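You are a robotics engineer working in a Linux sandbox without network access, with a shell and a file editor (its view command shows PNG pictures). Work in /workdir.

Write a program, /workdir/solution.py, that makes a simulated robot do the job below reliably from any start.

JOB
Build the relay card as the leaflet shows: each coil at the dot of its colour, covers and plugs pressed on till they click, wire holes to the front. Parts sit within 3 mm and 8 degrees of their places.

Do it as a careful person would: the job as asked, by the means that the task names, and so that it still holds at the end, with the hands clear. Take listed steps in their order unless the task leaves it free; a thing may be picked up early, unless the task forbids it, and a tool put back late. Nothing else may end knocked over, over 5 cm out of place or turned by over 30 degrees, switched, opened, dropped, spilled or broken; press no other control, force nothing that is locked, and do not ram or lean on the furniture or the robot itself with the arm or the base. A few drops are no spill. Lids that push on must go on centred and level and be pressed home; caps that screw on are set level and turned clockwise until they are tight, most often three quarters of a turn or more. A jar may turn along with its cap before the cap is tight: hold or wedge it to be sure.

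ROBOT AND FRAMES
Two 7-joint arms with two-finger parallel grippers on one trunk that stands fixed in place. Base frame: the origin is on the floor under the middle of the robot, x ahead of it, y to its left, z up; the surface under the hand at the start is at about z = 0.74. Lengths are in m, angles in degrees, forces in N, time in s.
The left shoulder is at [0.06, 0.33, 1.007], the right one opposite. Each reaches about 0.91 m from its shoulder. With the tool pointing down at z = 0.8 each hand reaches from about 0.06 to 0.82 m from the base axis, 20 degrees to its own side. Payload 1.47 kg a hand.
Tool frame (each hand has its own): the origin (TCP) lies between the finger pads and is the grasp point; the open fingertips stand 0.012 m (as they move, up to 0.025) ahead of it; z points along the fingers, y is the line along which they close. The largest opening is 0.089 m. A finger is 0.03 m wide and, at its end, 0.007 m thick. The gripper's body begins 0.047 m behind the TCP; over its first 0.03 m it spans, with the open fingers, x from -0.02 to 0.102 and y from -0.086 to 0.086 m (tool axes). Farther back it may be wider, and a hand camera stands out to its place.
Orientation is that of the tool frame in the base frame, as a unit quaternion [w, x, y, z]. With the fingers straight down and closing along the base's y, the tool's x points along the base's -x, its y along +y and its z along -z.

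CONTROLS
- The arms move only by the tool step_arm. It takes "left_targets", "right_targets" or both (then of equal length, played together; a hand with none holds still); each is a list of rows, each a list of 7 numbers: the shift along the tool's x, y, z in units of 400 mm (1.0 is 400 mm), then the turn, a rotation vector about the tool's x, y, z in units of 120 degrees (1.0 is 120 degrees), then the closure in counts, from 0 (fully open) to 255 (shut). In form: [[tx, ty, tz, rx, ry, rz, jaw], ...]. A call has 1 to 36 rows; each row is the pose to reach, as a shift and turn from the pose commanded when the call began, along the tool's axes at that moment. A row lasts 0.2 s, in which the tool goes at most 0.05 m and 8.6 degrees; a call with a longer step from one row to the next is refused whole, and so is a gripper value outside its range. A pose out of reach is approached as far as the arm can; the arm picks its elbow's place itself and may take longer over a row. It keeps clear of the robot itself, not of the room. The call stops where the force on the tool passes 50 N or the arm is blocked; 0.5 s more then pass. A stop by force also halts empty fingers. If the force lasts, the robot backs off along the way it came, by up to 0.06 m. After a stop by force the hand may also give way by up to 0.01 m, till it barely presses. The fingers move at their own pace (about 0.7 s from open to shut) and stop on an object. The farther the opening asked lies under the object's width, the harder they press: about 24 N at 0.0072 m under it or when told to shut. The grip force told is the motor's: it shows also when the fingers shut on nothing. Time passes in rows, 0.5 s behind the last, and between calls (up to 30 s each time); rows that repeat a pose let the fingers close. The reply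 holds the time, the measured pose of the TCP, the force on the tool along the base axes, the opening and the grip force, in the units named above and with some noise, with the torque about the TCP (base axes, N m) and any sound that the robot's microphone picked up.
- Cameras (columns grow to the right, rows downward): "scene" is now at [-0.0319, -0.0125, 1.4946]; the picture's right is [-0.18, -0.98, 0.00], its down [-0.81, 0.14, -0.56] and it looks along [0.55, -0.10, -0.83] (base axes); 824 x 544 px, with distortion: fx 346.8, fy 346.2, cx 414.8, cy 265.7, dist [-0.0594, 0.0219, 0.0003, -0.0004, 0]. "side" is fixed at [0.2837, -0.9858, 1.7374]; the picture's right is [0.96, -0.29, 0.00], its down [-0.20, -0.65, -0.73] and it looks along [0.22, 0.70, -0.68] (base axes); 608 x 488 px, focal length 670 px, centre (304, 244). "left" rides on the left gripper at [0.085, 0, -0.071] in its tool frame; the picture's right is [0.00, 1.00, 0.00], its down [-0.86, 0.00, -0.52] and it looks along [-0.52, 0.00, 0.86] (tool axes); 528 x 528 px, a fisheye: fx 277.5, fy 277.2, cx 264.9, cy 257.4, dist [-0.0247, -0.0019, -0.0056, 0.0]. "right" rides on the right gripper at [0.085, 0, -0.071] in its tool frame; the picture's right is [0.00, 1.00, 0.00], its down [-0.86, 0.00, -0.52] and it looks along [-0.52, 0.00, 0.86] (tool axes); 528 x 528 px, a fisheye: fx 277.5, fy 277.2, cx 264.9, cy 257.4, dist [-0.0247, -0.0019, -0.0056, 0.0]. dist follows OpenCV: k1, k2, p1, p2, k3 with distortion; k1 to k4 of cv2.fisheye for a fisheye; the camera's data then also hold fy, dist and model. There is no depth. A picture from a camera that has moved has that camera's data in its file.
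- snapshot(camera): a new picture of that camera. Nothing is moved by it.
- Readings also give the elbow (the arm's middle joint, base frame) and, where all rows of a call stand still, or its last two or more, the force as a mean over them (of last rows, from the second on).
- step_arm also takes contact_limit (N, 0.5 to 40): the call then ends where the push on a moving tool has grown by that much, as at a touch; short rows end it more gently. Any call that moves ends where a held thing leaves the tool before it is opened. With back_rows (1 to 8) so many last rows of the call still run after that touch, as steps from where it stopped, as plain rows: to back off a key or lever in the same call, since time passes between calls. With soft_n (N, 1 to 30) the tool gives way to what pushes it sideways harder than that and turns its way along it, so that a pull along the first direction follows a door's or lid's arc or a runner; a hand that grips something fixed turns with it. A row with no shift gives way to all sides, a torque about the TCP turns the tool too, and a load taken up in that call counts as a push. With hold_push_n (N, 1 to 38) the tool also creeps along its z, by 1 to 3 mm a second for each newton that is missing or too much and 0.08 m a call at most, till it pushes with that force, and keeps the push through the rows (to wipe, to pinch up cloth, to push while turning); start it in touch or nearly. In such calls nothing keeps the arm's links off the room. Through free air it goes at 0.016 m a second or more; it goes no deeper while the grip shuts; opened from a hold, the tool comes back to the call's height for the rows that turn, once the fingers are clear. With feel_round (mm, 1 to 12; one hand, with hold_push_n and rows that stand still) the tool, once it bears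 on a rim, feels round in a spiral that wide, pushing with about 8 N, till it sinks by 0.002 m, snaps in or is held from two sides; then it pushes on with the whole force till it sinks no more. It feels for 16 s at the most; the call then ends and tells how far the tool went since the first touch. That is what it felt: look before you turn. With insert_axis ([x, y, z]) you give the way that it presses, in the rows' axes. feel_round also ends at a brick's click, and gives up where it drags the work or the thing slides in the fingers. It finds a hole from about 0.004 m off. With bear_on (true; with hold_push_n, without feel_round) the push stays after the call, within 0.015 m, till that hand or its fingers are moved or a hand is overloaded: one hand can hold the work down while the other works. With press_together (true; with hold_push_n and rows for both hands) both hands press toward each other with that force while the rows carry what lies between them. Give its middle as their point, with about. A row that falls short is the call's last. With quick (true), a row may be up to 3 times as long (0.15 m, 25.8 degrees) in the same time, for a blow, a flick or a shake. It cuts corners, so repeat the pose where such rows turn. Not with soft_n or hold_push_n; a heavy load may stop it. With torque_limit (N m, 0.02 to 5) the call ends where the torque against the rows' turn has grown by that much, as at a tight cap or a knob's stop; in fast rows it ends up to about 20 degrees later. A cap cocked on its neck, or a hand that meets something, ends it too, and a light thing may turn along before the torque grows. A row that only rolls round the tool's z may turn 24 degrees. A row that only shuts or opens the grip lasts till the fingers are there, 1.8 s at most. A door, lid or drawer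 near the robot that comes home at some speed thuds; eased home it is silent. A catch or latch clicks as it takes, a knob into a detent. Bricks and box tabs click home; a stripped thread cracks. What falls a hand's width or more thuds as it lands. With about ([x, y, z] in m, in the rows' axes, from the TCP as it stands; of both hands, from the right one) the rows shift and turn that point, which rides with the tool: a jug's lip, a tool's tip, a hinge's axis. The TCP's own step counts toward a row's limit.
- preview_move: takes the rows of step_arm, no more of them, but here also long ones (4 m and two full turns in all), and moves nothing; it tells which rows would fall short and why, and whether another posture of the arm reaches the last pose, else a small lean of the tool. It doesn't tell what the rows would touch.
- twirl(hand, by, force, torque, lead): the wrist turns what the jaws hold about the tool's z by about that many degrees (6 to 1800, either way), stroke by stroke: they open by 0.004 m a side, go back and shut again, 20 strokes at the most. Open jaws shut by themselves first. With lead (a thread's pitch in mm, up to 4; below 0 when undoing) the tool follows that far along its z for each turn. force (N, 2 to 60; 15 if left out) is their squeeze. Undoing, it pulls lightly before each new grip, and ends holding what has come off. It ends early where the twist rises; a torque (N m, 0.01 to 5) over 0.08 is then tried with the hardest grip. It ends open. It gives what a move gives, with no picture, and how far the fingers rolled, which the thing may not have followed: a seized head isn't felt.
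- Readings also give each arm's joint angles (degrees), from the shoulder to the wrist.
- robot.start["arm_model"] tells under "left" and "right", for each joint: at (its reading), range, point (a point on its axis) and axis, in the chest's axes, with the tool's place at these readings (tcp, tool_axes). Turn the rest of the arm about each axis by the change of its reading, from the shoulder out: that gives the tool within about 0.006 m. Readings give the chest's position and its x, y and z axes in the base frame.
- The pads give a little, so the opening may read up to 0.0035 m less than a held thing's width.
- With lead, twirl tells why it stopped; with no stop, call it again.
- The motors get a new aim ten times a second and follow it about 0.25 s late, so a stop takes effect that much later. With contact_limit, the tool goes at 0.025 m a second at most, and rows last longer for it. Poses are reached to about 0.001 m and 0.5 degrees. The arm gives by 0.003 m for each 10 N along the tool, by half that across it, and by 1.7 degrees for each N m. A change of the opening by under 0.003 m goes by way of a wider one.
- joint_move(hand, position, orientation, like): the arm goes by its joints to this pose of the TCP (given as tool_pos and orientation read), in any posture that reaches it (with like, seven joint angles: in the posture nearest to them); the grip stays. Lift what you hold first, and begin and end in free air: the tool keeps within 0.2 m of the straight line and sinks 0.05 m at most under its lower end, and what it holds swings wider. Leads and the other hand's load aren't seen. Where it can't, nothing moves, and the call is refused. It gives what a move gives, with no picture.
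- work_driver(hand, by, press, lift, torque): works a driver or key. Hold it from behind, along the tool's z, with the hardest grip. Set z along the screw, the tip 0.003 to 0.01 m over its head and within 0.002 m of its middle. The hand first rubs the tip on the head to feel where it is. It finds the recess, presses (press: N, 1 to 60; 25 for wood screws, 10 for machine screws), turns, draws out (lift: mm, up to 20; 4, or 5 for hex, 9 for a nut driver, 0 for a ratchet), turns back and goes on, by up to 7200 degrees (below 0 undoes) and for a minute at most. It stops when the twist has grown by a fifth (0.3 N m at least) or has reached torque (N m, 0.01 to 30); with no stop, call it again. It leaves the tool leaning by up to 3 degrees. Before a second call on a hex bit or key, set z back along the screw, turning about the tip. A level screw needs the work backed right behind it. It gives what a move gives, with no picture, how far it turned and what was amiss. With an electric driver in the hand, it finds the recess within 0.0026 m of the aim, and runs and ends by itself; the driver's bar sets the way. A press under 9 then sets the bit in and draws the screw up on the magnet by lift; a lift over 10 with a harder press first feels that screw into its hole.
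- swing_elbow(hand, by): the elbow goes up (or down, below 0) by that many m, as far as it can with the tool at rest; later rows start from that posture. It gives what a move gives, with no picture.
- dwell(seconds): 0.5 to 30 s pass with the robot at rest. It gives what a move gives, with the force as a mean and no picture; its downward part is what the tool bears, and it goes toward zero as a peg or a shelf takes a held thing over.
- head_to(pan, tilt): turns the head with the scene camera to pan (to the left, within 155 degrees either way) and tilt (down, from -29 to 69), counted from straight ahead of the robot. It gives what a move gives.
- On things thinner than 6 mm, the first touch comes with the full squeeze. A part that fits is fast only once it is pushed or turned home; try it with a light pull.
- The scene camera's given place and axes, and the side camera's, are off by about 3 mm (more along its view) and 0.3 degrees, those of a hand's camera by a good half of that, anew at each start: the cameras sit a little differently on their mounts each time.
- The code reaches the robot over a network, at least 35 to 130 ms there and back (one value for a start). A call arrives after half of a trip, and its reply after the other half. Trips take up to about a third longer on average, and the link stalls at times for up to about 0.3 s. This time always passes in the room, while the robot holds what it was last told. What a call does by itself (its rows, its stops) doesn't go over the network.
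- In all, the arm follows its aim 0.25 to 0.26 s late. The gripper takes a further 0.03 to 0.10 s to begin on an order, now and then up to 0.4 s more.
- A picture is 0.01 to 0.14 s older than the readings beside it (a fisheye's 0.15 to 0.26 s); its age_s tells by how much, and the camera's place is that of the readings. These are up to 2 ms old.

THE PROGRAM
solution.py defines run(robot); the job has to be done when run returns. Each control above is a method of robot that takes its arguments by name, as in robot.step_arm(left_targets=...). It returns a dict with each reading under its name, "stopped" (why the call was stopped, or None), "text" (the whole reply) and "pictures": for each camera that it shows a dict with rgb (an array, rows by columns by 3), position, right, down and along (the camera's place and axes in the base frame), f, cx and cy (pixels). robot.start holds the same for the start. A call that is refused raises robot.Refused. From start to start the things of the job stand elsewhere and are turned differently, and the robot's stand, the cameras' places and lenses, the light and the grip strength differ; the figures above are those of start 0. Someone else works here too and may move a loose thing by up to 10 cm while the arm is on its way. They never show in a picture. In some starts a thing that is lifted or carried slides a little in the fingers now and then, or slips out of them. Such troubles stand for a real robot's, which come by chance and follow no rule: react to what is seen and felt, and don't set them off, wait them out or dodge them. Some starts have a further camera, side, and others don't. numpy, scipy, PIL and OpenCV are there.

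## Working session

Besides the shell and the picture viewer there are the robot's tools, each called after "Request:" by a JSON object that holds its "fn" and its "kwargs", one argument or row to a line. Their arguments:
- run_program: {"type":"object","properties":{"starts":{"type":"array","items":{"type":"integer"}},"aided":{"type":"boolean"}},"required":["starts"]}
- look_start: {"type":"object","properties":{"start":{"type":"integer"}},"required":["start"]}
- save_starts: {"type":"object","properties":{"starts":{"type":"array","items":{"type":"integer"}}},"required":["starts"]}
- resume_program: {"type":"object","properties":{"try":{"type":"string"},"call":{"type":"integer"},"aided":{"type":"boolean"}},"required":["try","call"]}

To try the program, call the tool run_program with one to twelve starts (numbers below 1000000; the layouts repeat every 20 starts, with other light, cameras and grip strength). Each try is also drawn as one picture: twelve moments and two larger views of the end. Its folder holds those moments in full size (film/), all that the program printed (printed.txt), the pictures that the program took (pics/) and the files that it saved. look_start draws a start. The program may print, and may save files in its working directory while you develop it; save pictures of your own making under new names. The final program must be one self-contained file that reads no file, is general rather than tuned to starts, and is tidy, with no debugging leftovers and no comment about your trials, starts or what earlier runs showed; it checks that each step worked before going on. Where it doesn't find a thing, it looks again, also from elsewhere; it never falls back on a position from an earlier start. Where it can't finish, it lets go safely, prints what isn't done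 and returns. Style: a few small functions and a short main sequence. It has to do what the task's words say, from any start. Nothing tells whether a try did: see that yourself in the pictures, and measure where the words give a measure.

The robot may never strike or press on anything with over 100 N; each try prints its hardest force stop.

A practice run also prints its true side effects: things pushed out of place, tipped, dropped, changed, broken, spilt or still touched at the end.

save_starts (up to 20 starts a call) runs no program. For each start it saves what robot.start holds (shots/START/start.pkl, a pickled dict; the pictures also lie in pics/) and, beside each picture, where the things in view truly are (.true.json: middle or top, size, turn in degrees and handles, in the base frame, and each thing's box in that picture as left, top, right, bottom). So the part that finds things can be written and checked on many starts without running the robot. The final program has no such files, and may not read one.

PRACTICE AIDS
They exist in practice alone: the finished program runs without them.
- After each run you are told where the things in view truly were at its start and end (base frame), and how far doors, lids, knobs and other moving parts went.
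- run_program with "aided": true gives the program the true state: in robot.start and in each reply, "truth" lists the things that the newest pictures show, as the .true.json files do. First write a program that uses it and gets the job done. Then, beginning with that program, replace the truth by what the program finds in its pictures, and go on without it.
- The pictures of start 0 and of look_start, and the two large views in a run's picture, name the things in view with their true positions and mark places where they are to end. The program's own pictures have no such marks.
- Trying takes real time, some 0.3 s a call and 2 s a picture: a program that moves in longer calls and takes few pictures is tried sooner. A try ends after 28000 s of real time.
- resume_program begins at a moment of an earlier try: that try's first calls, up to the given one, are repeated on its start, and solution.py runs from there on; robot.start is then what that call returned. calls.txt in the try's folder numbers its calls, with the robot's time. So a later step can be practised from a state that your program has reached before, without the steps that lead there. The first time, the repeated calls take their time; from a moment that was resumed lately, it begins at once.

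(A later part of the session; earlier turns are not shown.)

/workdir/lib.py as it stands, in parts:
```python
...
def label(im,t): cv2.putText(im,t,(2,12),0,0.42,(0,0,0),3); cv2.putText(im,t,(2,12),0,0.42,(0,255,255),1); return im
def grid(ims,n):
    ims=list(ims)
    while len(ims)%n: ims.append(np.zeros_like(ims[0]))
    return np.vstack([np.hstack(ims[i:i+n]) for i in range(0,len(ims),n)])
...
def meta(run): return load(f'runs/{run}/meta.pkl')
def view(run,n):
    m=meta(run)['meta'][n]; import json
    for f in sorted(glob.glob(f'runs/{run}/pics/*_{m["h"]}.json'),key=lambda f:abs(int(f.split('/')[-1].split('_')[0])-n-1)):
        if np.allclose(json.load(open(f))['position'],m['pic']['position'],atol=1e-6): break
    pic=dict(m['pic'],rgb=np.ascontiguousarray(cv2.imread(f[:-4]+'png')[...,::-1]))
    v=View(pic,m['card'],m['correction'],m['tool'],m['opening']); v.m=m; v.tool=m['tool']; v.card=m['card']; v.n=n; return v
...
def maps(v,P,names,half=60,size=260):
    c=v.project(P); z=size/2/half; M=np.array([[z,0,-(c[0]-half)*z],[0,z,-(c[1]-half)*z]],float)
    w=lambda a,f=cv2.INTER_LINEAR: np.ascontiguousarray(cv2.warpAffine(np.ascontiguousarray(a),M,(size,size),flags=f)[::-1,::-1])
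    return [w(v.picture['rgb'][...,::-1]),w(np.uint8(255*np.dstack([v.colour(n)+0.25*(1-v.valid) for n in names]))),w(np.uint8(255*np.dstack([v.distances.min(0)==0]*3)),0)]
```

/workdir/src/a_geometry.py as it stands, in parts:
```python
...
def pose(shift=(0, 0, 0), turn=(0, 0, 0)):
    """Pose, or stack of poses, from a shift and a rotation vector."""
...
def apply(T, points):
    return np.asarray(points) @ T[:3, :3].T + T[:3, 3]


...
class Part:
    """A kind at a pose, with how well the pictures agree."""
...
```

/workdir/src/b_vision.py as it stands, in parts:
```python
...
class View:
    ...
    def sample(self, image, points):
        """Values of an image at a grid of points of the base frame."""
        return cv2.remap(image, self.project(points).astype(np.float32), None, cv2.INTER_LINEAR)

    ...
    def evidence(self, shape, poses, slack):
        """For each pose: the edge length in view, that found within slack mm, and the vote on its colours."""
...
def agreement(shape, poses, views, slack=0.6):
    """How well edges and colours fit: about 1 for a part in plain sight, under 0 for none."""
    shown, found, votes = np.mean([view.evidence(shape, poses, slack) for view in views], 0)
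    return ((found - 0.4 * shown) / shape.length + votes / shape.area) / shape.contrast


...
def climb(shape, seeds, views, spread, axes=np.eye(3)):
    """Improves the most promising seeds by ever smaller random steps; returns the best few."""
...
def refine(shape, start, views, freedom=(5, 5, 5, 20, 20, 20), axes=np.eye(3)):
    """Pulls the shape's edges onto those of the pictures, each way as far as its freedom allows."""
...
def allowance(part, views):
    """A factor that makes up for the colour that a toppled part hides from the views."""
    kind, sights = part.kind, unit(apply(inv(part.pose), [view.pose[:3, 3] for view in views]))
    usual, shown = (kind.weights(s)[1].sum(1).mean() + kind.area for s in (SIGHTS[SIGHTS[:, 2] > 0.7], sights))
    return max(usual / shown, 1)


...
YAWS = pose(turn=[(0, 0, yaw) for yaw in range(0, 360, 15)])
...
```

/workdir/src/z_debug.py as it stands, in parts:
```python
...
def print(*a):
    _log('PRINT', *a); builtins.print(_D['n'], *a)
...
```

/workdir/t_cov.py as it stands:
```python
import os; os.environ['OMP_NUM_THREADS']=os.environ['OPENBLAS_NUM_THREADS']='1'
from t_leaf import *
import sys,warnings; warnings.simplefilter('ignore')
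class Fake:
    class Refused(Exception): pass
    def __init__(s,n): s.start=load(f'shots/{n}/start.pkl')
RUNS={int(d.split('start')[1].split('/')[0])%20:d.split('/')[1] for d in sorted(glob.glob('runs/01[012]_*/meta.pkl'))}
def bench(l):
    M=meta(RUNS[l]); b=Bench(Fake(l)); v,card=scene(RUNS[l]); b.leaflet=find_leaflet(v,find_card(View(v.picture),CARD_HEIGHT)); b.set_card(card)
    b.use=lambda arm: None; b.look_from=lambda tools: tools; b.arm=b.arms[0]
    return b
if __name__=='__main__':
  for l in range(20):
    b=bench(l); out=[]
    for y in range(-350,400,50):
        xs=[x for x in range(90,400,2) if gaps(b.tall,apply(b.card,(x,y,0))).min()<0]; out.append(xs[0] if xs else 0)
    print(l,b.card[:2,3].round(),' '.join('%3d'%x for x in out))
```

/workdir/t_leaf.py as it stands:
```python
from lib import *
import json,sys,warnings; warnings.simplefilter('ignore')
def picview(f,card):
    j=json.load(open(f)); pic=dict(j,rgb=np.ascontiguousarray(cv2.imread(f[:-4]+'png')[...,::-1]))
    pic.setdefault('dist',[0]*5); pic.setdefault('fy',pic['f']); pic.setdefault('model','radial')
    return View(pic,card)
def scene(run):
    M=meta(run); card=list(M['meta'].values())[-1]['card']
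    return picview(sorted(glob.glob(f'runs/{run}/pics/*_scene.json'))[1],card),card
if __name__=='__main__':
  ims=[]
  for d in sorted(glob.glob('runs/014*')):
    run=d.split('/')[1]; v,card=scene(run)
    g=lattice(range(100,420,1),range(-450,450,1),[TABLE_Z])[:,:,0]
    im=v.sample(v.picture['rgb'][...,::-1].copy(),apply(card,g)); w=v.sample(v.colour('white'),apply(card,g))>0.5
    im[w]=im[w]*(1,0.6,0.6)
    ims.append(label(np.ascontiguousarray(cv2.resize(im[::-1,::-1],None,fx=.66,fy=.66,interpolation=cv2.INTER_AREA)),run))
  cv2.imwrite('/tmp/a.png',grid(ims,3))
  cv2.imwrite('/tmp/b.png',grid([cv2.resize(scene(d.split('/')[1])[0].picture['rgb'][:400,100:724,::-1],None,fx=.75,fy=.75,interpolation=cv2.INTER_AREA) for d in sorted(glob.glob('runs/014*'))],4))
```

```bash
cd /workdir && cat > t_coil.py <<'E'
from t_cov import *
cv2.setNumThreads(1)
CASES=[('015_start123','white coil',(510,150,764),256,340),('015_start132','purple coil',(422,-26,764),152,230),('015_start138','white coil',(470,81,767),192,275),('015_start136','purple coil',None,164,245)]
def setup(run,name,P,a,b):
    M=meta(run); k=KIND[name]; ns=[n for n in M['meta'] if a<n<b]
    t=[t for n in ns for t in M['meta'][n]['truth'] if t['name']==name and 30<t['tilt']<150][-1]; P=np.array(t['centre'])*1000
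    V=[view(run,n) for n in ns]; V=[v for v in V if v.sample(v.valid,P[None,None])[0,0]>0.9 and norm(v.pose[:3,3]-P)<260]
    return k,t,P,V
if __name__=='__main__':
  rows=[]; out={}
  for c in CASES:
    k,t,P,V=setup(*c); card=V[0].card
    seeds=(pose(P)@YAWS[:,None]@pose(turn=[(t['tilt'],0,0),(0,t['tilt'],0)])@pose(-k.middle)).reshape(-1,4,4)
    T=climb(k,seeds,V,[1,1,1,6,6,8])[0]; T=refine(k,T,V); out[c[0]]=T
    print(c[0],t['tilt'],apply(T,k.middle)-P,eul(inv(card)@T),'all %.2f'%agreement(k,T,V)[0],'allow %.2f'%allowance(Part(k,T),V))
    V.sort(key=lambda v:norm(v.pose[:3,3]-P)); 
    for v in V[:9]:
        sh,f,vo=[x[0] for x in v.evidence(k,T,0.6)]
        print('   ',v.n,'d%.0f'%norm(v.pose[:3,3]-P),'a %.2f'%agreement(k,T,[v])[0],'found/shown %.2f'%(f/sh),'edge %.2f'%((f-0.4*sh)/k.length),'col %.2f'%(vo/k.area))
    rows+=[label(maps(v,P,['white','purple','orange'],40,200)[0],str(v.n)) for v in V[:9]]+[maps(v,P,['white','purple','orange'],40,200)[1] for v in V[:9]]
  cv2.imwrite('/tmp/a.png',grid(rows,9)); pickle.dump(out,open('/tmp/coilT.pkl','wb'))
E
python t_coil.py
```

```text
015_start123 90 [0.08 0.46 0.63] [  20.2  129.8   12.1  160.5   89.  -110. ] all 0.42 allow 1.04
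    263 d160 a 0.57 found/shown 0.82 edge 0.35 col 0.15
    260 d163 a 0.58 found/shown 0.82 edge 0.35 col 0.15
    257 d166 a 0.43 found/shown 0.66 edge 0.27 col 0.11
    266 d166 a 0.10 found/shown 0.68 edge 0.20 col -0.11
    269 d169 a 0.27 found/shown 0.67 edge 0.19 col 0.04
    298 d187 a 0.54 found/shown 0.72 edge 0.21 col 0.27
    284 d194 a 0.49 found/shown 0.70 edge 0.23 col 0.20
    281 d203 a 0.49 found/shown 0.73 edge 0.35 col 0.07
    325 d205 a 0.16 found/shown 0.57 edge 0.20 col -0.07
015_start132 90 [-0.55 -0.81  0.09] [-27.6  94.7  12.   90.8  87.6 100.2] all 0.40 allow 1.03
    214 d181 a 0.14 found/shown 0.58 edge 0.15 col -0.02
    217 d184 a 0.42 found/shown 0.66 edge 0.31 col 0.06
    158 d185 a 0.35 found/shown 0.61 edge 0.24 col 0.06
    155 d187 a 0.28 found/shown 0.58 edge 0.22 col 0.03
    170 d191 a 0.38 found/shown 0.56 edge 0.16 col 0.18
    211 d200 a 0.37 found/shown 0.59 edge 0.24 col 0.09
    187 d204 a 0.53 found/shown 0.70 edge 0.31 col 0.16
    223 d205 a 0.43 found/shown 0.62 edge 0.27 col 0.11
    167 d215 a 0.51 found/shown 0.60 edge 0.18 col 0.27
015_start138 103 [-1.47 -0.14  0.84] [ 26.2  -7.9  17.5 158.4  -3.  103.5] all 0.37 allow 1.06
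    204 d149 a 0.54 found/shown 0.75 edge 0.29 col 0.19
    257 d151 a 0.63 found/shown 0.82 edge 0.30 col 0.26
    269 d151 a 0.57 found/shown 0.77 edge 0.26 col 0.24
    195 d152 a 0.63 found/shown 0.81 edge 0.29 col 0.27
    263 d161 a 0.35 found/shown 0.65 edge 0.23 col 0.08
    266 d161 a 0.30 found/shown 0.72 edge 0.28 col -0.02
    201 d162 a 0.59 found/shown 0.84 edge 0.31 col 0.20
    198 d172 a 0.24 found/shown 0.76 edge 0.34 col -0.13
    207 d182 a 0.32 found/shown 0.78 edge 0.31 col -0.03
015_start136 90 [0.73 0.35 0.59] [-13.8  48.2  13.5 -76.3  36.9  90.3] all 0.61 allow 1.08
    173 d158 a 0.58 found/shown 0.76 edge 0.25 col 0.25
    176 d183 a 0.68 found/shown 0.79 edge 0.37 col 0.23
    167 d190 a 0.67 found/shown 0.77 edge 0.36 col 0.23
    229 d190 a 0.65 found/shown 0.75 edge 0.34 col 0.24
    241 d193 a 0.64 found/shown 0.73 edge 0.31 col 0.25
    205 d196 a 0.58 found/shown 0.79 edge 0.33 col 0.18
    232 d198 a 0.64 found/shown 0.76 edge 0.36 col 0.20
    170 d199 a 0.56 found/shown 0.69 edge 0.26 col 0.23
    188 d205 a 0.64 found/shown 0.76 edge 0.32 col 0.24
```

View /tmp/a.png

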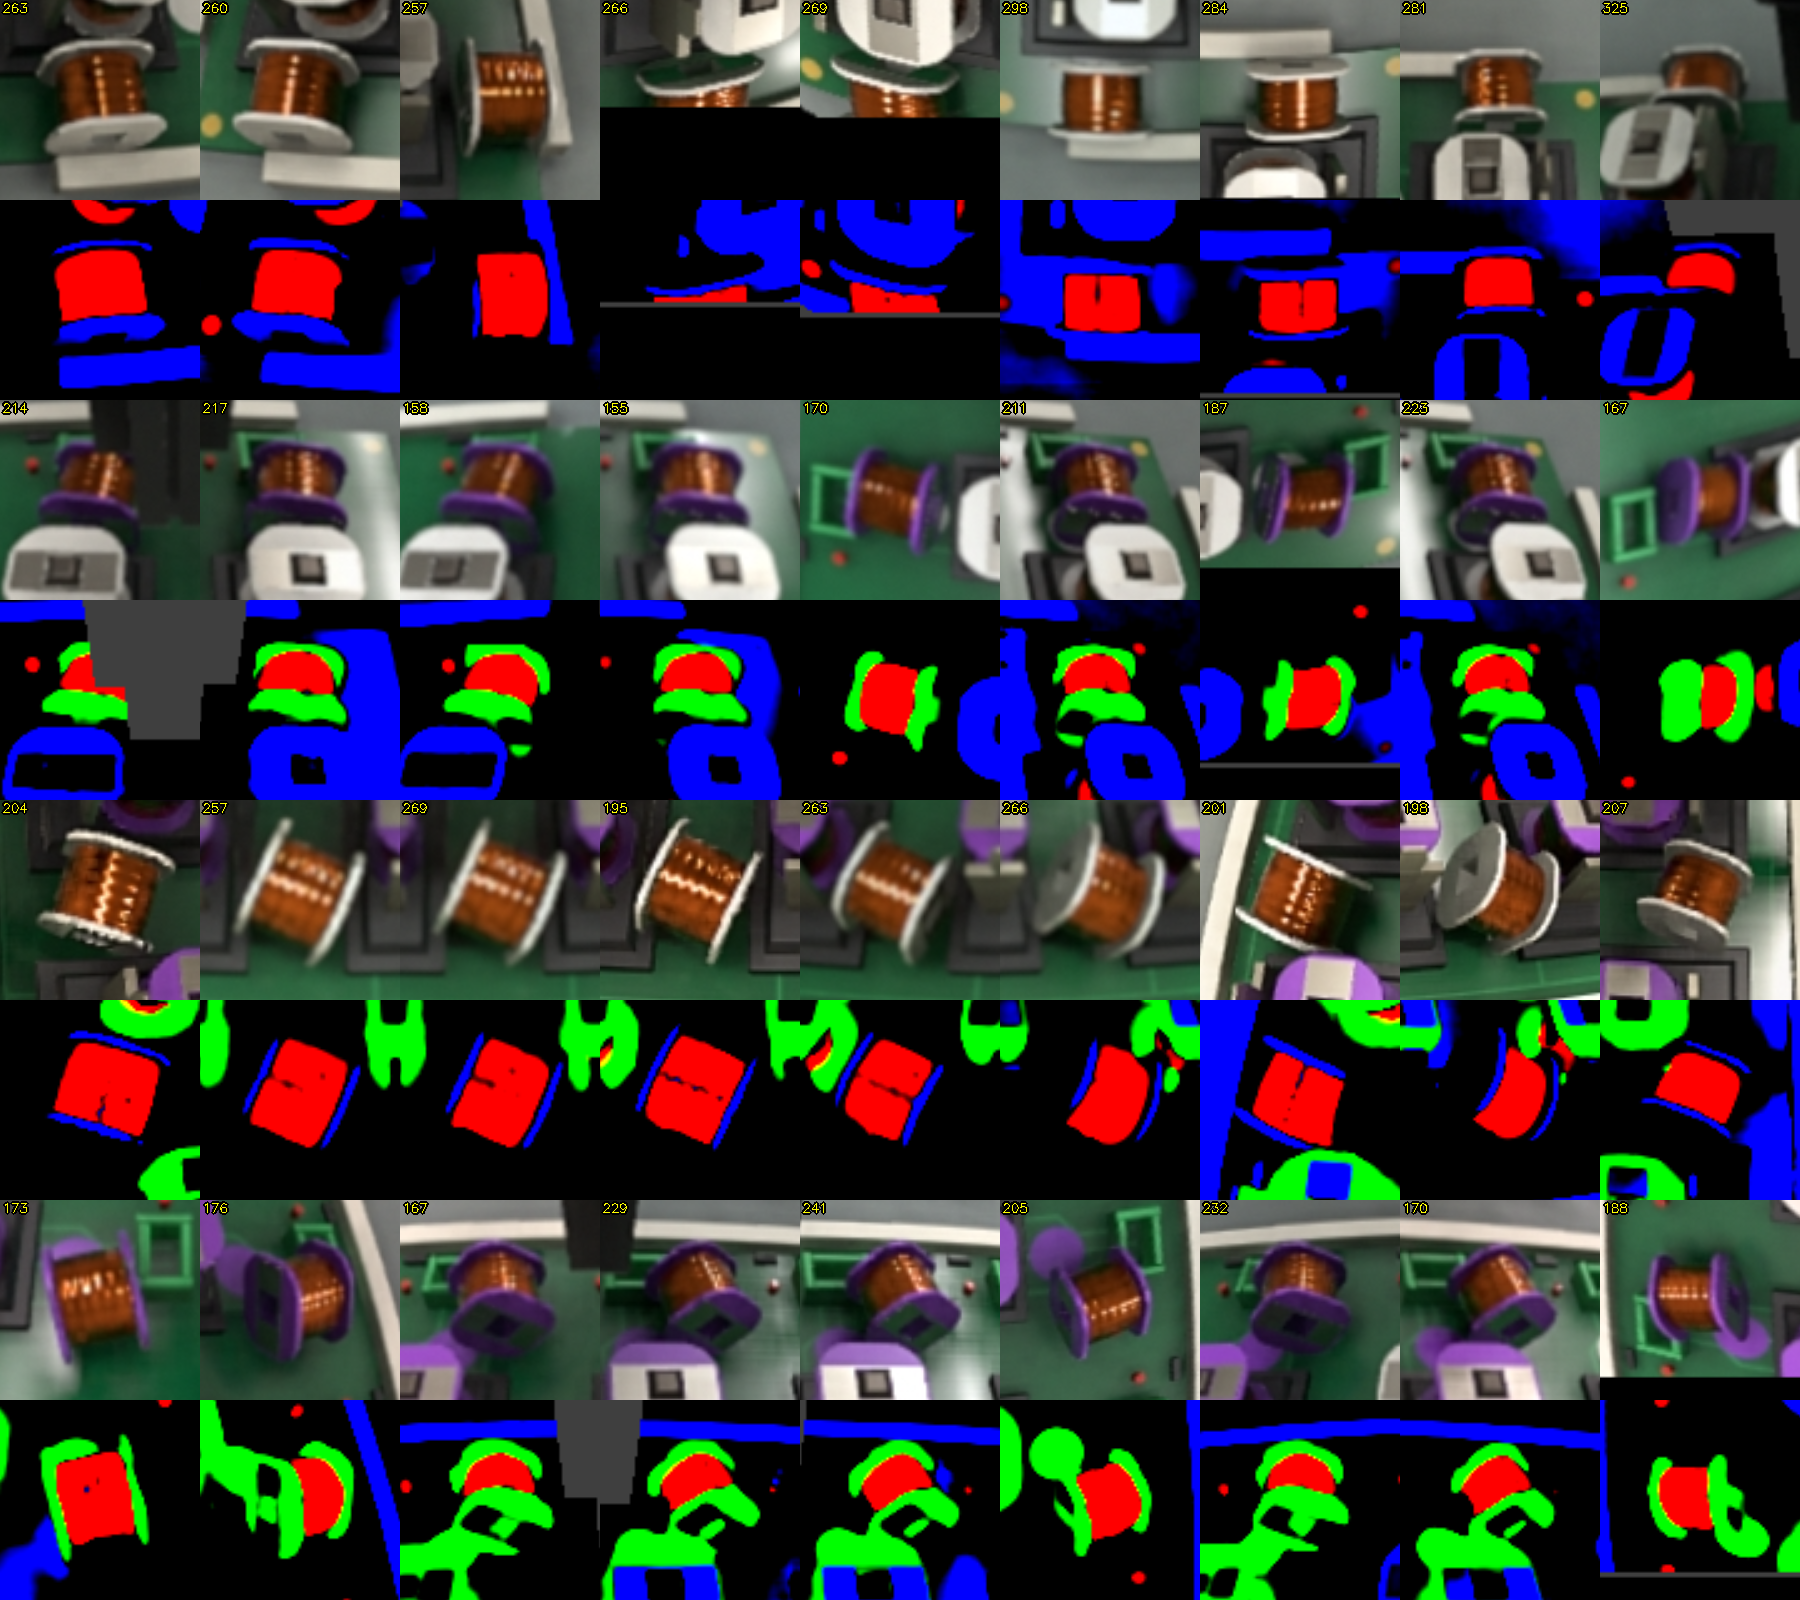

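```bash
cd /workdir && echo 125; sed -n '/STRESS drop cover/,+14p' runs/015_start125/log.txt | cut -c1-170; grep -B9 'STRESS drop cover' runs/015_start125/log.txt | cut -c1-150;  echo 127; sed -n '/STRESS drop cover/,$p' runs/015_start127/log.txt | grep -E "^> (update|plan_move|insert|set_down|sink)|^PRINT|^==|heard" | sed -E 's/G\[[0-9.]+ /G[/; s/F \[.*heard/heard/' | cut -c1-200 | head -48
```

```text
125
PRINT Setback: STRESS drop cover.
  536 snap right
> shows [v536] armature (15.2 30.0 26.3|0.1 -0.0 0.0) 0.75 0.39 True
  537 1101s r j (21.0 21.8 86.3|-0.4 -0.3 -0.7) F [-2.8 -6.   8.4] w47.6 g4 J[33, 26, 4, 105, -3, 50, -141] d4 
  538 1102s r s (23.3 21.7 86.6|-0.4 -0.5 -0.3) F [ -4.2 -12.6  18.8] w46.3 g28  
  539 snap right
  540 1104s r j (26.9 -20.0 96.2|1.0 -1.4 1.8) F [ 1.5 -5.5 -3.8] w0.0 g23 J[27, 20, 6, 112, -2, 46, -148] d8 STOP stopped (right hand): the held thing left the tool; the
PRINT Setback: stopped (right hand): the held thing left the tool; the commanded pose is now the measured one.
  541 snap right
  542 1108s r j (53.9 -15.7 85.7|-135.1 0.1 0.4) F [ 2.4 -5.1  7.3] w0.0 g22 J[32, 26, 0, 104, 0, 50, -14] d1 
  543 1109s r s (53.2 -16.5 85.0|-135.4 0.5 0.2) F [ 4.5 -9.8 11.7] w0.0 g22  
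  544 snap right
  545 1110s r j (43.0 5.2 106.4|-136.8 2.2 1.9) F [ 1.  -1.8  4.8] w0.0 g23 J[34, 24, 0, 105, -2, 49, -8] d9 STOP stopped (right hand): the force on the tool passed its l
PRINT Setback: stopped (right hand): the force on the tool passed its limit at 55 N (the readings are from after the stop); the commanded pose is now the measured one.
  546 snap right
> pick -> (-0.2 0.0 -44.2|-0.0 0.1 0.0) cpu0.4
  528 1084s r s (-30.6 -259.8 100.9|180.0 -0.1 -0.1) F [ 0.  -0.9 -1.3] w34.7 g28  
  529 1088s r j (24.7 39.8 107.2|64.5 20.0 -0.2) F [0.  1.1 0.5] w34.7 g28 J[43, 42, -3, 73, -6, 83, 157] d2 
  530 1089s r s (24.9 39.6 107.0|64.1 20.0 -0.2) F [-0.1 -0.   0. ] w34.7 g28  
  531 1090s r s (24.9 39.6 107.0|64.1 20.0 -0.2) F [-0.   0.1  0.2] w60.0 g0  
  532 1091s r s (24.9 39.6 107.0|64.1 20.0 -0.2) F [-0.1 -0.1  0.1] w60.0 g0  
  533 1092s r s (24.9 39.6 107.0|64.1 20.0 -0.2) F [ 0.3 -0.   0. ] w46.0 g0  
  534 1093s r s (30.0 47.2 130.2|64.1 20.0 -0.2) F [-0.2 -0.2 -0.1] w46.0 g0  
  535 1094s r s (30.2 47.5 153.2|64.1 20.0 -0.2) F [ 0.1  0.1 -0. ] w46.0 g0  
PRINT Setback: STRESS drop cover.
127
PRINT Setback: STRESS drop cover.
> update [v535 v538 v541 v544 v547 v550 v553 v556] [cover(51.1 -190.2 -3.4|-179.5 0.0 0.0)1.01 armature(15.3 -27.4 28.2|-6.5 -0.0 -0.0)0.95 plug(-111.5 -94.6 4.7|-71.9 -90.0 0.0)0.99 plug(-129.1 -160.
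> update [v561 v564 v567 v570 v573 v576 v579 v582] [] n 16 cpu16.4
> update [v585 v588] [] n 16 cpu4.4
> update [v591 v594] [armature(15.1 -27.5 28.6|-6.6 -0.0 -0.0)1.02] n 16 cpu8.1
> update [v597 v600] [armature(15.4 -27.5 28.5|-7.1 -0.0 0.0)1.01 cover(-39.5 -44.2 19.8|14.8 8.8 80.6)0.88] n 16 cpu6.6
== 600 fill  armature(14.3 -30.0 28.5|-0.0 0.0 0.0)1.00
> plan_move -> [armature(15.4 -27.5 28.5|-7.1 -0.0 0.0)1.01 right G[(-5.0 0.0 29.0|0.0 -0.0 0.0) w13.8 o26] (14.3 -30.0 28.5|-0.0 0.0 0.0) True] cpu0.1
> update [v605 v608] [armature(15.1 -27.2 28.6|-6.5 -0.0 -0.0)1.01] n 16 cpu11.0
> plan_move -> [armature(15.1 -27.2 28.6|-6.5 -0.0 -0.0)1.01 right G[(-5.0 0.0 29.0|0.0 -0.0 0.0) w13.8 o26] (14.3 -30.0 28.5|-0.0 0.0 0.0) True] cpu0.1
> sink over 0.3
> insert -> home cpu0.0
== 625 fill  cover(19.0 -30.0 4.0|-0.0 0.0 0.0)1.00
> plan_move -> [cover(-39.5 -44.2 19.8|14.8 8.8 80.6)0.88 right G[(0.0 27.9 34.5|90.0 45.0 -0.0) w45.2 o57] (-135.0 10.0 -3.0|90.0 0.0 0.0) False] cpu1.0
> update [v628 v631] [cover(-40.4 -44.2 20.2|15.6 7.5 81.0)0.79] n 16 cpu11.4
> update [v628 v631 v634 v637] [cover(-40.1 -44.0 20.1|-164.7 -7.7 -80.9)0.83] n 16 cpu28.7
> plan_move -> [cover(-40.1 -44.0 20.1|-164.7 -7.7 -80.9)0.83 right G[(-0.0 -23.4 30.1|-90.0 45.0 0.0) w45.2 o57] (-135.0 10.0 -3.0|-0.0 0.0 0.0) False] cpu0.6
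> sink over 4.7
> set_down -> None cpu0.1
> plan_move -> [cover(51.1 -190.2 -3.4|-179.5 0.0 0.0)1.01 right G[(-0.0 0.0 45.0|0.0 -0.0 0.0) w34.5 o46] (19.0 -30.0 4.0|-0.0 0.0 0.0) True] cpu0.0
> update [v660 v663] [cover(51.0 -189.2 -2.6|-0.2 0.0 -0.0)1.32] n 16 cpu6.6
> plan_move -> [cover(51.0 -189.2 -2.6|-0.2 0.0 -0.0)1.32 right G[(-0.0 0.0 45.0|0.0 -0.0 0.0) w34.5 o46] (19.0 -30.0 4.0|-0.0 0.0 0.0) True] cpu0.0
  675 1453s r s (18.7 -29.8 49.8|-0.2 -0.1 -0.2) heard: snap
> sink over 0.1
> insert -> home cpu0.0
== 680 fill  cover(19.0 -90.0 4.0|-0.0 0.0 0.0)1.00
> plan_move -> [cover(-135.0 10.0 -3.0|-0.0 0.0 0.0)1.00 left G[(-0.0 0.0 45.0|0.0 -0.0 0.0) w34.5 o46] (19.0 -90.0 4.0|-0.0 0.0 0.0) True] cpu0.0
> update [v685 v688] [cover(-134.4 10.9 -2.3|-179.0 0.0 0.0)1.18] n 16 cpu5.2
> plan_move -> [cover(-134.4 10.9 -2.3|-179.0 0.0 0.0)1.18 left G[(-0.0 0.0 45.0|0.0 -0.0 0.0) w34.5 o46] (19.0 -90.0 4.0|-0.0 0.0 0.0) True] cpu0.0
> sink over 37.4
> insert -> blocked cpu0.1
> sink over 4.6
> set_down -> None cpu0.1
> plan_move -> [cover(-135.0 10.0 38.6|0.0 0.0 180.0)1.00 left G[(-20.9 0.0 8.7|180.0 -60.0 180.0) w34.5 o46] (-155.8 10.0 19.6|-0.0 90.0 0.0) False] cpu0.4
> update [v710 v713] [cover(-134.4 9.8 39.2|179.7 0.0 -180.0)1.30] n 16 cpu4.9
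> update [v710 v713 v716 v719] [cover(-133.7 9.7 39.0|-179.8 -0.0 -180.0)1.30] n 16 cpu16.8
> plan_move -> [cover(-133.7 9.7 39.0|-179.8 -0.0 -180.0)1.30 left G[(20.9 0.0 8.7|-0.0 -60.0 180.0) w34.5 o46] (-120.3 24.7 19.6|45.0 -90.0 0.0) False] cpu0.4
> sink over 3.2
> set_down -> None cpu0.1
> plan_move -> [cover(-120.3 24.7 19.6|45.0 -90.0 0.0)1.00 right G[(17.1 0.0 37.9|180.0 -45.0 0.0) w34.5 o46] (-135.0 10.0 -3.0|180.0 0.0 0.0) False] cpu0.2
> update [v741 v744] [cover(-121.3 24.3 19.9|-135.2 90.0 0.0)1.32] n 16 cpu10.5
> update [v741 v744 v747 v750] [cover(-121.4 24.7 19.9|45.6 -90.0 0.0)1.09 plug(-130.1 -60.3 -2.9|0.3 0.0 -0.0)0.82] n 16 cpu14.8
> plan_move -> [cover(-121.4 24.7 19.9|45.6 -90.0 0.0)1.09 left G[(24.2 0.0 20.8|0.0 90.0 0.0) w34.5 o46] (-114.2 10.0 19.6|-0.0 -90.0 0.0) False] cpu1.4
> sink over 4.3
> set_down -> None cpu0.0
> plan_move -> [cover(-114.2 10.0 19.6|-0.0 -90.0 0.0)1.00 left G[(12.1 0.0 41.7|180.0 -30.0 0.0) w34.5 o46] (-135.0 10.0 -3.0|45.0 0.0 0.0) False] cpu0.1
> update [v770 v773] [cover(-113.1 9.2 19.5|178.9 90.0 0.0)1.31] n 16 cpu6.0
> update [v770 v773 v776 v779] [cover(-113.0 9.3 19.3|-0.7 -90.0 0.0)1.36] n 16 cpu19.9
```

View /workdir/runs/015_start127/film.png

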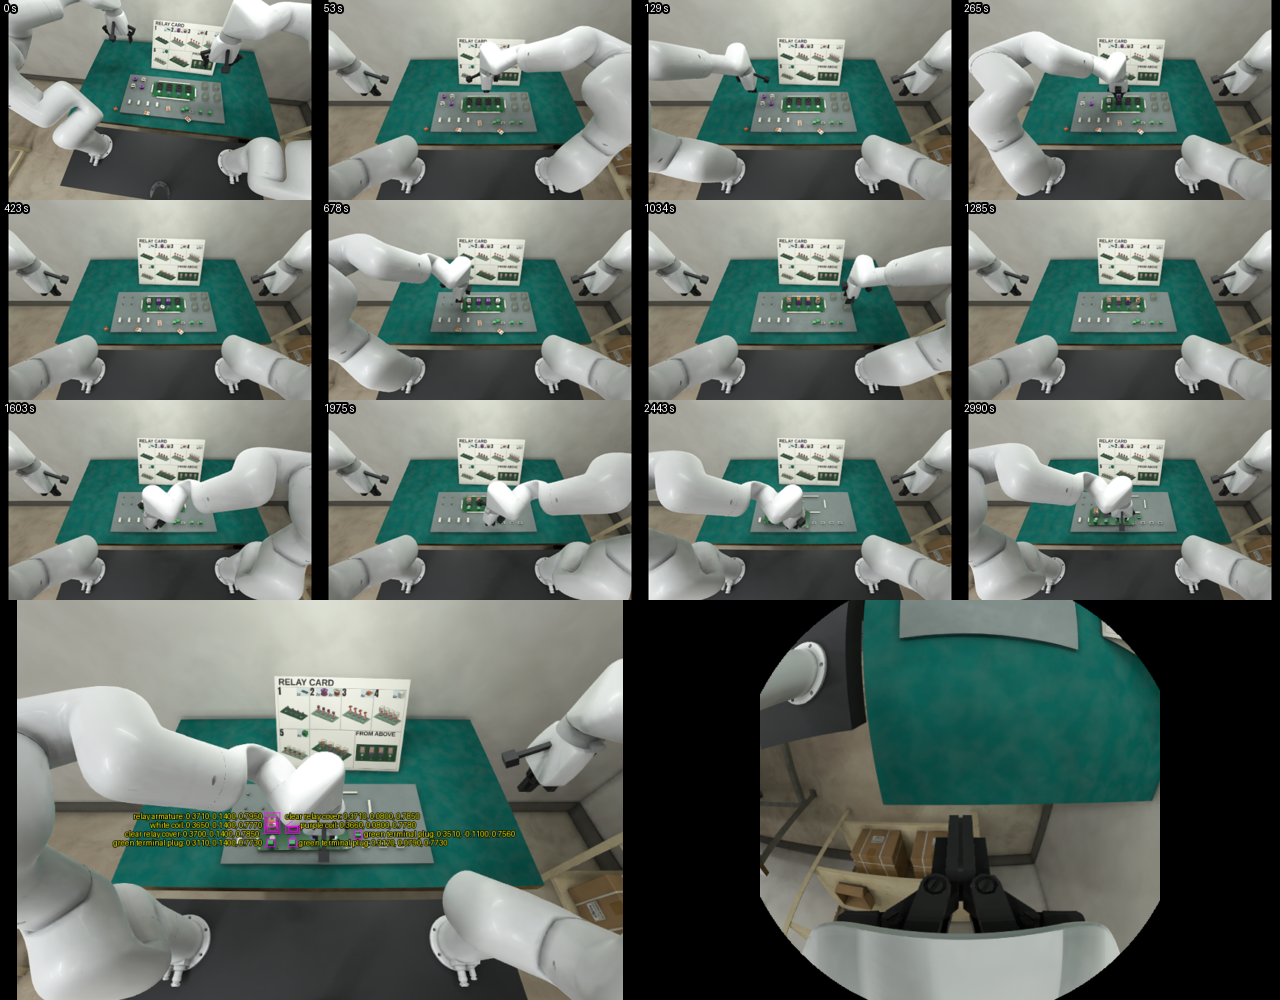

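```bash
cd /workdir && echo 127; sed -n '/STRESS drop plug/,$p' runs/015_start127/log.txt | grep -E "^> (update|plan_move|insert|set_down|sink)|^PRINT|^==|heard|'cont': 12" | sed -E 's/G\[[^]]*\]/G/' | cut -c1-190 | head -34; echo 133;  sed -n '/STRESS drop cover/,$p' runs/015_start133/log.txt | grep -E "^> (update|plan_move|insert|set_down|sink)|^PRINT|^==|heard|'cont': 12|False$" | sed -E 's/G\[[^]]*\]/G/; s/plug\([^)]*\)[0-9.]+ ?//g' | cut -c1-210 | head -34
```

```text
127
PRINT Setback: STRESS drop plug.
> update [v951 v954 v957 v960 v963 v966 v969 v972] [] n 15 cpu16.5
> update [v977 v980 v983 v986 v989 v992 v995 v998] [plug(-84.9 -50.0 -2.7|160.1 -50.7 1.3)0.99] n 16 cpu19.5
== 998 fill  plug(-39.5 -90.0 1.0|-0.0 0.0 0.0)1.00
> plan_move -> [plug(-84.9 -50.0 -2.7|160.1 -50.7 1.3)0.99 right G (-39.5 -90.0 1.0|-0.0 0.0 0.0) True] cpu0.7
> update [v1001 v1004] [plug(-85.0 -50.2 -3.5|160.5 -46.2 1.8)0.96] n 16 cpu16.3
> update [v1001 v1004 v1007 v1010] [plug(-85.2 -49.6 -2.8|159.9 -49.5 0.6)0.92] n 16 cpu20.4
> plan_move -> [plug(-85.2 -49.6 -2.8|159.9 -49.5 0.6)0.92 right G (-39.5 -90.0 1.0|-0.0 0.0 0.0) True] cpu0.5
  1020 2227s r s (-70.9 -54.1 49.3|-19.9 34.4 -0.5) F [ 0.9  0.  -0.3] w18.0 g28 {'cont': 12} 
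> sink over 6.3
  1026 2251s r s (-23.0 -90.5 34.1|-178.1 -17.0 -1.5) F [-0.2 -0.9  7.9] w18.0 g28 {'hold': 18, 'feel': 3} STOP stopped in row 9 (right hand): it sank and bears again, or is held from two si
> sink over 0.2
> sink over 0.2
> insert -> missed cpu0.1
  1031 2284s r s (-21.9 -89.8 46.0|-176.6 -17.5 -0.9) F [ 1.   1.2 -2.6] w18.0 g28 {'cont': 12} 
> sink over 20.3
> set_down -> None cpu0.0
> plan_move -> [plug(-134.6 10.0 -2.9|-0.0 -1.5 -0.0)1.00 left G (-39.5 -90.0 1.0|-0.0 0.0 0.0) True] cpu0.0
> update [v1043 v1046] [plug(-133.8 13.8 11.8|-2.6 -0.0 0.0)1.07 cover(-75.3 9.0 7.6|173.1 0.0 0.0)0.86] n 17 cpu18.5
> plan_move -> [plug(-133.8 13.8 11.8|-2.6 -0.0 0.0)1.07 left G (-39.5 -90.0 1.0|-0.0 0.0 0.0) True] cpu0.0
  1054 2338s l s (-133.4 14.3 67.3|-1.8 -0.1 -0.1) F [ 0.3  1.5 -2. ] w18.5 g28 {'cont': 12} 
  1056 2341s l j (-39.0 -90.1 89.3|0.1 -0.1 0.0) F [ 0.5 -0.6 -0.5] w18.5 g28 J[53, 25, -1, 106, 0, 50, -128] d1  heard: pop
> sink over -4.4
> sink over -4.9
> sink over -4.8
> insert -> missed cpu0.1
  1064 2399s l s (-38.6 -84.0 39.4|0.2 -0.0 -0.1) F [-0.5 -0.3 -0.6] w18.1 g28 {'cont': 12} 
> sink over 21.1
> set_down -> None cpu0.0
> plan_move -> [plug(-134.6 10.0 -2.9|-0.0 -1.5 -0.0)1.00 left G (-39.5 -90.0 1.0|-0.0 0.0 0.0) True] cpu0.0
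> update [v1074 v1077] [cover(-83.0 4.0 13.4|-6.1 -0.0 -0.0)0.95] n 16 cpu23.3
> update [v1074 v1077 v1080 v1083] [plug(-134.4 70.8 8.3|-8.3 0.0 0.0)0.98 cover(-61.8 1.6 31.3|-7.4 -90.0 0.0)0.91] n 17 cpu33.8
> update [v1074 v1077 v1080 v1083 v1086 v1089] [plug(-134.5 70.8 8.3|-8.2 -0.0 0.0)0.95 cover(-82.2 4.5 12.4|173.9 -0.0 0.0)0.91 plug(-132.9 17.9 22.2|162.0 72.9 178.3)0.85] n 18 cpu48.5
> plan_move -> [plug(-132.9 17.9 22.2|162.0 72.9 178.3)0.85 left G (-78.9 -90.0 4.4|180.0 90.0 0.0) False] cpu11.4
133
PRINT Setback: STRESS drop cover.
> update [v763 v766 v769 v772 v775 v778 v781 v784] [cover(51.0 -260.1 -2.8|179.8 0.0 -0.0)1.13 cover(50.7 -190.0 -2.6|179.7 -0.0 0.0)1.07 ] n 15 cpu60.5
> update [v789 v792 v795 v798 v801 v804 v807 v810] [] n 15 cpu19.7
> update [v813 v816] [] n 15 cpu4.0
> update [v819 v822] [] n 15 cpu4.8
> update [v825 v828] [] n 15 cpu6.5
== 828 fill  cover(19.0 30.0 4.0|0.0 0.0 0.0)1.00
> plan_move -> [cover(51.0 -260.1 -2.8|179.8 0.0 -0.0)1.13 right G (19.0 30.0 4.0|0.0 0.0 0.0) True] cpu0.0
> update [v833 v836] [cover(51.2 -259.5 -2.4|-0.1 -0.0 -0.0)1.27] n 15 cpu9.5
> plan_move -> [cover(51.2 -259.5 -2.4|-0.1 -0.0 -0.0)1.27 right G (19.0 30.0 4.0|0.0 0.0 0.0) True] cpu0.0
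> shows [v842] cover (51.1 -259.7 -2.5|-0.4 -0.0 -0.0) -0.17 0.22 False
PRINT Setback: the cover is no longer where it was.
> update [v904 v907 v910 v913 v916 v919 v922 v925] [cover(51.3 -260.6 -3.3|-179.7 -0.0 0.0)1.09 cover(50.8 -190.2 -3.0|0.9 0.0 -0.0)1.09 armature(-0.6 -90.4 32.0|1.1 0.0 -0.0)0.97 armature(0.3 -31.2 31.8|1.6 0.
> update [v930 v933 v936 v939 v942 v945 v948 v951] [armature(1.1 29.5 31.3|0.8 0.0 0.0)0.90] n 16 cpu56.7
> update [v954 v957] [armature(0.1 29.9 32.0|1.5 0.0 -0.0)1.06] n 16 cpu6.7
> update [v960 v963] [armature(0.1 -30.4 32.2|3.7 0.0 -0.0)1.07 armature(0.0 30.2 32.5|-0.9 6.1 0.4)1.05] n 16 cpu9.3
> update [v966 v969] [armature(0.1 -30.5 31.7|1.1 0.0 0.0)1.07 armature(-1.0 -90.0 31.8|2.5 0.0 -0.0)1.04] n 15 cpu6.4
== 969 fill  armature(14.3 30.0 28.5|0.0 0.0 0.0)1.00
> plan_move -> [armature(0.1 -30.5 31.7|1.1 0.0 0.0)1.07 right G (14.3 30.0 28.5|0.0 0.0 0.0) True] cpu2.1
> update [v974 v977] [armature(-1.4 -90.1 31.0|0.0 0.0 0.0)1.05 armature(-0.6 -30.5 32.1|0.9 5.6 3.0)0.99] n 15 cpu11.1
> plan_move -> [armature(-0.6 -30.5 32.1|0.9 5.6 3.0)0.99 right G (14.3 30.0 28.5|0.0 0.0 0.0) True] cpu2.7
  985 2171s r s (10.0 -30.5 84.8|1.0 0.1 0.0) F [ 0.6  0.2 -0.9] w14.1 g23 {'cont': 12} 
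> sink over 15.6
  990 2193s r s (21.6 30.9 76.6|-1.2 0.1 -0.1) F [ 0.3 -0.5  2.9] w14.1 g23 {'cont': 12} 
> sink over 15.4
  993 2212s r s (21.4 28.9 76.6|0.1 0.7 -0.6) F [ 0.6 -0.1  0. ] w14.1 g23 {'cont': 12} 
> sink over 15.3
  996 2232s r s (22.2 27.7 76.7|0.1 0.5 -0.5) F [-0.1  0.1  0.9] w14.1 g23 {'cont': 12} 
> insert -> missed cpu0.1
  997 2233s r s (23.1 28.0 89.8|-0.0 0.3 -0.3) F [-0.3  0.3  0.1] w14.1 g23 {'cont': 12} 
> sink over 6.8
> set_down -> None cpu0.0
> plan_move -> [armature(-1.4 -90.1 31.0|0.0 0.0 0.0)1.05 right G (14.3 30.0 28.5|0.0 0.0 0.0) True] cpu2.6
> update [v1006 v1009] [armature(-1.0 -90.3 32.2|0.4 5.7 1.8)0.98] n 15 cpu5.8
```

```bash
cd /workdir && grep -E "^  10(2[0-9]|3[0-6]) " runs/015_start127/log.txt | sed -E 's/; the commanded pose[^;]*(measured one|got)//' | cut -c1-300; grep -n "1026" runs/015_start127/calls.txt; grep -E "^  (7(4[4-9]|5[0-9]|6[0-2])|8(2[0-9]|3[01])) " runs/015_start133/log.txt | grep -v snap| cut -c1-130; awk '/STRESS drop cover/{f=1} f' runs/015_start133/log.txt | grep -E "F \[ *-?([3-9]|[1-9][0-9])\.|F \[[^]]* -?([4-9]|[1-9][0-9])\.[0-9 ]*\]" | head -5 | cut -c1-140
```

```text
  1020 2227s r s (-70.9 -54.1 49.3|-19.9 34.4 -0.5) F [ 0.9  0.  -0.3] w18.0 g28 {'cont': 12} 
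  1021 2228s r s (-71.9 -54.5 90.1|-19.9 34.3 -0.4) F [0.6 0.1 0.7] w18.0 g28  
  1022 2232s r j (-109.9 -180.8 147.8|-159.9 -0.0 0.2) F [-0.5  0.  -0.6] w18.0 g28 J[25, -29, 1, 156, 0, 54, 6] d1 
  1023 2234s r j (-25.1 -91.1 90.1|179.9 -14.2 0.0) F [ 0.1  0.4 -0.2] w18.0 g28 J[25, 10, 4, 126, 7, 58, 24] d3 
  1024 2237s r s (-24.0 -89.9 60.9|179.9 -14.2 0.0) F [ 0.1  0.  -0.1] w18.0 g28  
  1025 2239s r s (-24.7 -89.8 40.2|179.8 -14.2 0.2) F [ 0.4 -0.2 -0.3] w18.0 g28 {'cont': 4} STOP stopped in row 7 (right hand): the force on the tool changed by as much as was asked
  1026 2251s r s (-23.0 -90.5 34.1|-178.1 -17.0 -1.5) F [-0.2 -0.9  7.9] w18.0 g28 {'hold': 18, 'feel': 3} STOP stopped in row 9 (right hand): it sank and bears again, or is held from two sides the right tool went since the first touch: [0.0015, -0.0009, -0.0058] heard: snap, pop
  1027 2252s r s (-23.0 -90.5 34.1|-178.0 -17.1 -1.5) F [-0.6  0.6  0. ] w18.0 g28 {'cont': 4} STOP stopped in row 2 (right hand): the force on the tool changed by as much as was asked
  1028 2270s r s (-22.4 -90.1 34.0|-177.8 -17.5 -1.7) F [-0.9 -0.7  7.8] w18.0 g28 {'hold': 18, 'feel': 6}  the right tool went since the first touch: [0.0005, 0.0005, -0.0001]
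  1029 2270s r s (-22.4 -90.5 34.1|-177.9 -17.4 -1.6) F [-1.1  1.4  0.7] w18.0 g28 {'cont': 4} STOP stopped in row 2 (right hand): the force on the tool changed by as much as was asked
  1030 2283s r s (-22.3 -90.0 34.0|-176.6 -17.5 -0.8) F [-0.6  0.2  8.4] w18.0 g28 {'hold': 18, 'feel': 3} STOP stopped in row 9 (right hand): it sank and bears again, or is held from two sides the right tool went since the first touch: [0.0, 0.0006, -0.0001]
  1031 2284s r s (-21.9 -89.8 46.0|-176.6 -17.5 -0.9) F [ 1.   1.2 -2.6] w18.0 g28 {'cont': 12} 
  1032 2285s r s (-21.6 -90.4 84.0|-176.7 -17.6 -0.7) F [-0.2  0.8 -2.6] w18.0 g28  
  1033 2287s r j (-122.0 6.1 83.3|179.5 -13.7 0.4) F [-2.4 -6.5 -1.1] w18.4 g27 J[44, 7, 3, 131, 12, 53, 39] d2 
  1034 2288s r s (-120.5 13.4 46.4|-179.1 -13.5 -0.7) F [ 0.8  0.3 -2.1] w18.4 g28  
  1035 2289s r s (-120.1 13.4 46.4|-179.2 -13.6 -0.6) F [ 0.5 -0.4 -0.6] w18.4 g28 {'cont': 4} STOP stopped in row 3 (right hand): the force on the tool changed by as much as was asked
  1036 2290s r s (-120.2 14.7 46.4|-179.2 -13.6 -0.6) F [ 0.1 -0.  -0.2] w23.9 g0  
465:465 1026.4 s step_arm
1026:1026 2252.2 s step_arm
  744 1707s r s (-28.6 -259.2 43.5|180.0 -0.2 0.0) F [-0.4 -0.1  0.4] w35.3 g23  
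  745 1708s r s (-27.9 -259.5 63.6|180.0 -0.2 0.0) F [-0.7 -0.3 -0.7] w35.3 g23 {'cont': 12} 
  746 1709s r s (-29.1 -259.5 102.2|180.0 -0.2 0.0) F [-0.2  0.   0.8] w35.3 g23  
  747 1713s r j (18.9 9.8 108.4|70.9 20.1 -0.3) F [-0.3 -0.3 -0.7] w34.8 g23 J[44, 28, -2, 95, -9, 74, 156] d2 
  748 1714s r s (18.8 9.5 108.4|70.9 20.1 -0.3) F [ 0.2  0.1 -0.3] w34.8 g23  
  749 1715s r s (18.6 9.6 108.4|70.5 20.0 -0.3) F [ 0.  -0.1  0.1] w59.9 g0  
  750 1716s r s (18.6 9.6 108.4|70.5 20.0 -0.3) F [-0.1 -0.2 -0.1] w59.9 g0  
  751 1717s r s (18.7 9.6 108.4|70.5 20.0 -0.3) F [-0.  -0.   0.2] w45.7 g0  
  752 1718s r s (21.2 17.3 132.2|70.5 20.0 -0.3) F [ 0.1 -0.2  0.1] w45.7 g0  
  753 1719s r s (21.2 17.6 154.0|70.5 20.0 -0.3) F [-0.2  0.3  0.4] w45.7 g0  
  755 1723s r j (-28.3 -54.5 81.4|-134.7 0.0 -0.1) F [ 0.2 -0.3  0.5] w45.7 g0 J[30, 6, 7, 135, -1, 40, -8] d7 
  756 1725s r s (-28.4 -54.4 81.5|-134.7 0.0 -0.1) F [-0.   0.  -0.2] w0.0 g18  
  758 1727s r j (49.9 -131.8 81.0|-134.7 0.0 -0.1) F [-0.6 -0.4 -0.6] w0.0 g18 J[21, 10, 1, 128, 0, 42, -22] d1 
  759 1728s r s (49.9 -131.8 81.0|-134.7 0.0 -0.1) F [ 0.1 -0.   0. ] w0.0 g19  
  761 1731s r j (40.8 -55.2 124.1|-89.8 0.1 0.1) F [-0.3  0.6 -0.4] w0.0 g18 J[30, 10, 2, 120, 0, 50, -59] d2 
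  762 1732s r s (40.8 -55.1 124.1|-89.8 0.1 0.1) F [ 0.1 -0.  -0.1] w0.0 g19  
  820 1846s l j (50.3 36.9 86.8|134.9 0.7 0.1) F [ 0.1 -1.1  3. ] w0.3 g18 J[36, 20, 0, 113, 0, 46, -10] d1 
  821 1847s l s (49.9 48.5 76.0|135.7 -0.5 -0.0) F [-0.  0.  0.] w0.3 g18  
  823 1853s l j (50.4 -16.9 81.1|135.2 -0.0 0.0) F [0.5 0.2 0.1] w0.3 g18 J[40, 27, 1, 104, 0, 49, -4] d1 
  824 1854s l s (50.2 -17.9 80.9|135.2 0.1 0.1) F [0.4 0.2 0.3] w0.3 g18  
  826 1856s l j (-26.1 -94.1 80.7|135.2 0.1 0.1) F [ 0.   0.1 -0.8] w0.3 g18 J[50, 27, 1, 104, -1, 49, 7] d1 
  827 1858s l s (-27.3 -95.5 80.7|135.2 0.1 0.1) F [ 0.2 -0.  -0.1] w0.3 g18  
  829 1868s l j (-92.7 499.0 247.7|90.6 0.1 -0.2) F [-0.1 -0.6  0.1] w0.3 g18 J[-25, -30, -2, 139, -1, 70, -116] d2 
  830 1869s l s (-92.5 498.9 247.7|90.1 0.1 -0.2) F [-0.1 -0.2 -0.1] w0.3 g18  
  831 1872s r j (86.3 -301.8 80.8|-134.7 -0.1 0.2) F [-0.4  0.2  0.2] w0.0 g19 J[-3, 10, 4, 128, -2, 41, -43] d4 
  989 2192s r s (23.6 30.4 76.2|0.8 -0.1 0.2) F [ 0.3 -0.2  5.8] w14.1 g23 {'hold': 6, 'feel': 3}  the right tool went since the first touch
  992 2211s r s (21.4 24.9 76.3|-1.8 -0.1 0.3) F [ 0.5 -0.   5.7] w14.1 g23 {'hold': 6, 'feel': 6}  the right tool went since the first touc
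  995 2231s r s (22.9 26.7 76.2|-0.0 0.3 -0.2) F [ 0.7 -0.2  5.8] w14.1 g23 {'hold': 6, 'feel': 3}  the right tool went since the first touc
  1021 2296s r s (24.0 26.6 75.4|-1.5 -0.2 0.1) F [ 0.4 -0.2  5.9] w14.0 g23 {'hold': 6, 'feel': 3}  the right tool went since the first tou
  1024 2316s r s (23.9 25.0 75.1|0.6 -0.2 0.3) F [ 0.8 -0.   5.7] w14.0 g23 {'hold': 6, 'feel': 6}  the right tool went since the first touc
```

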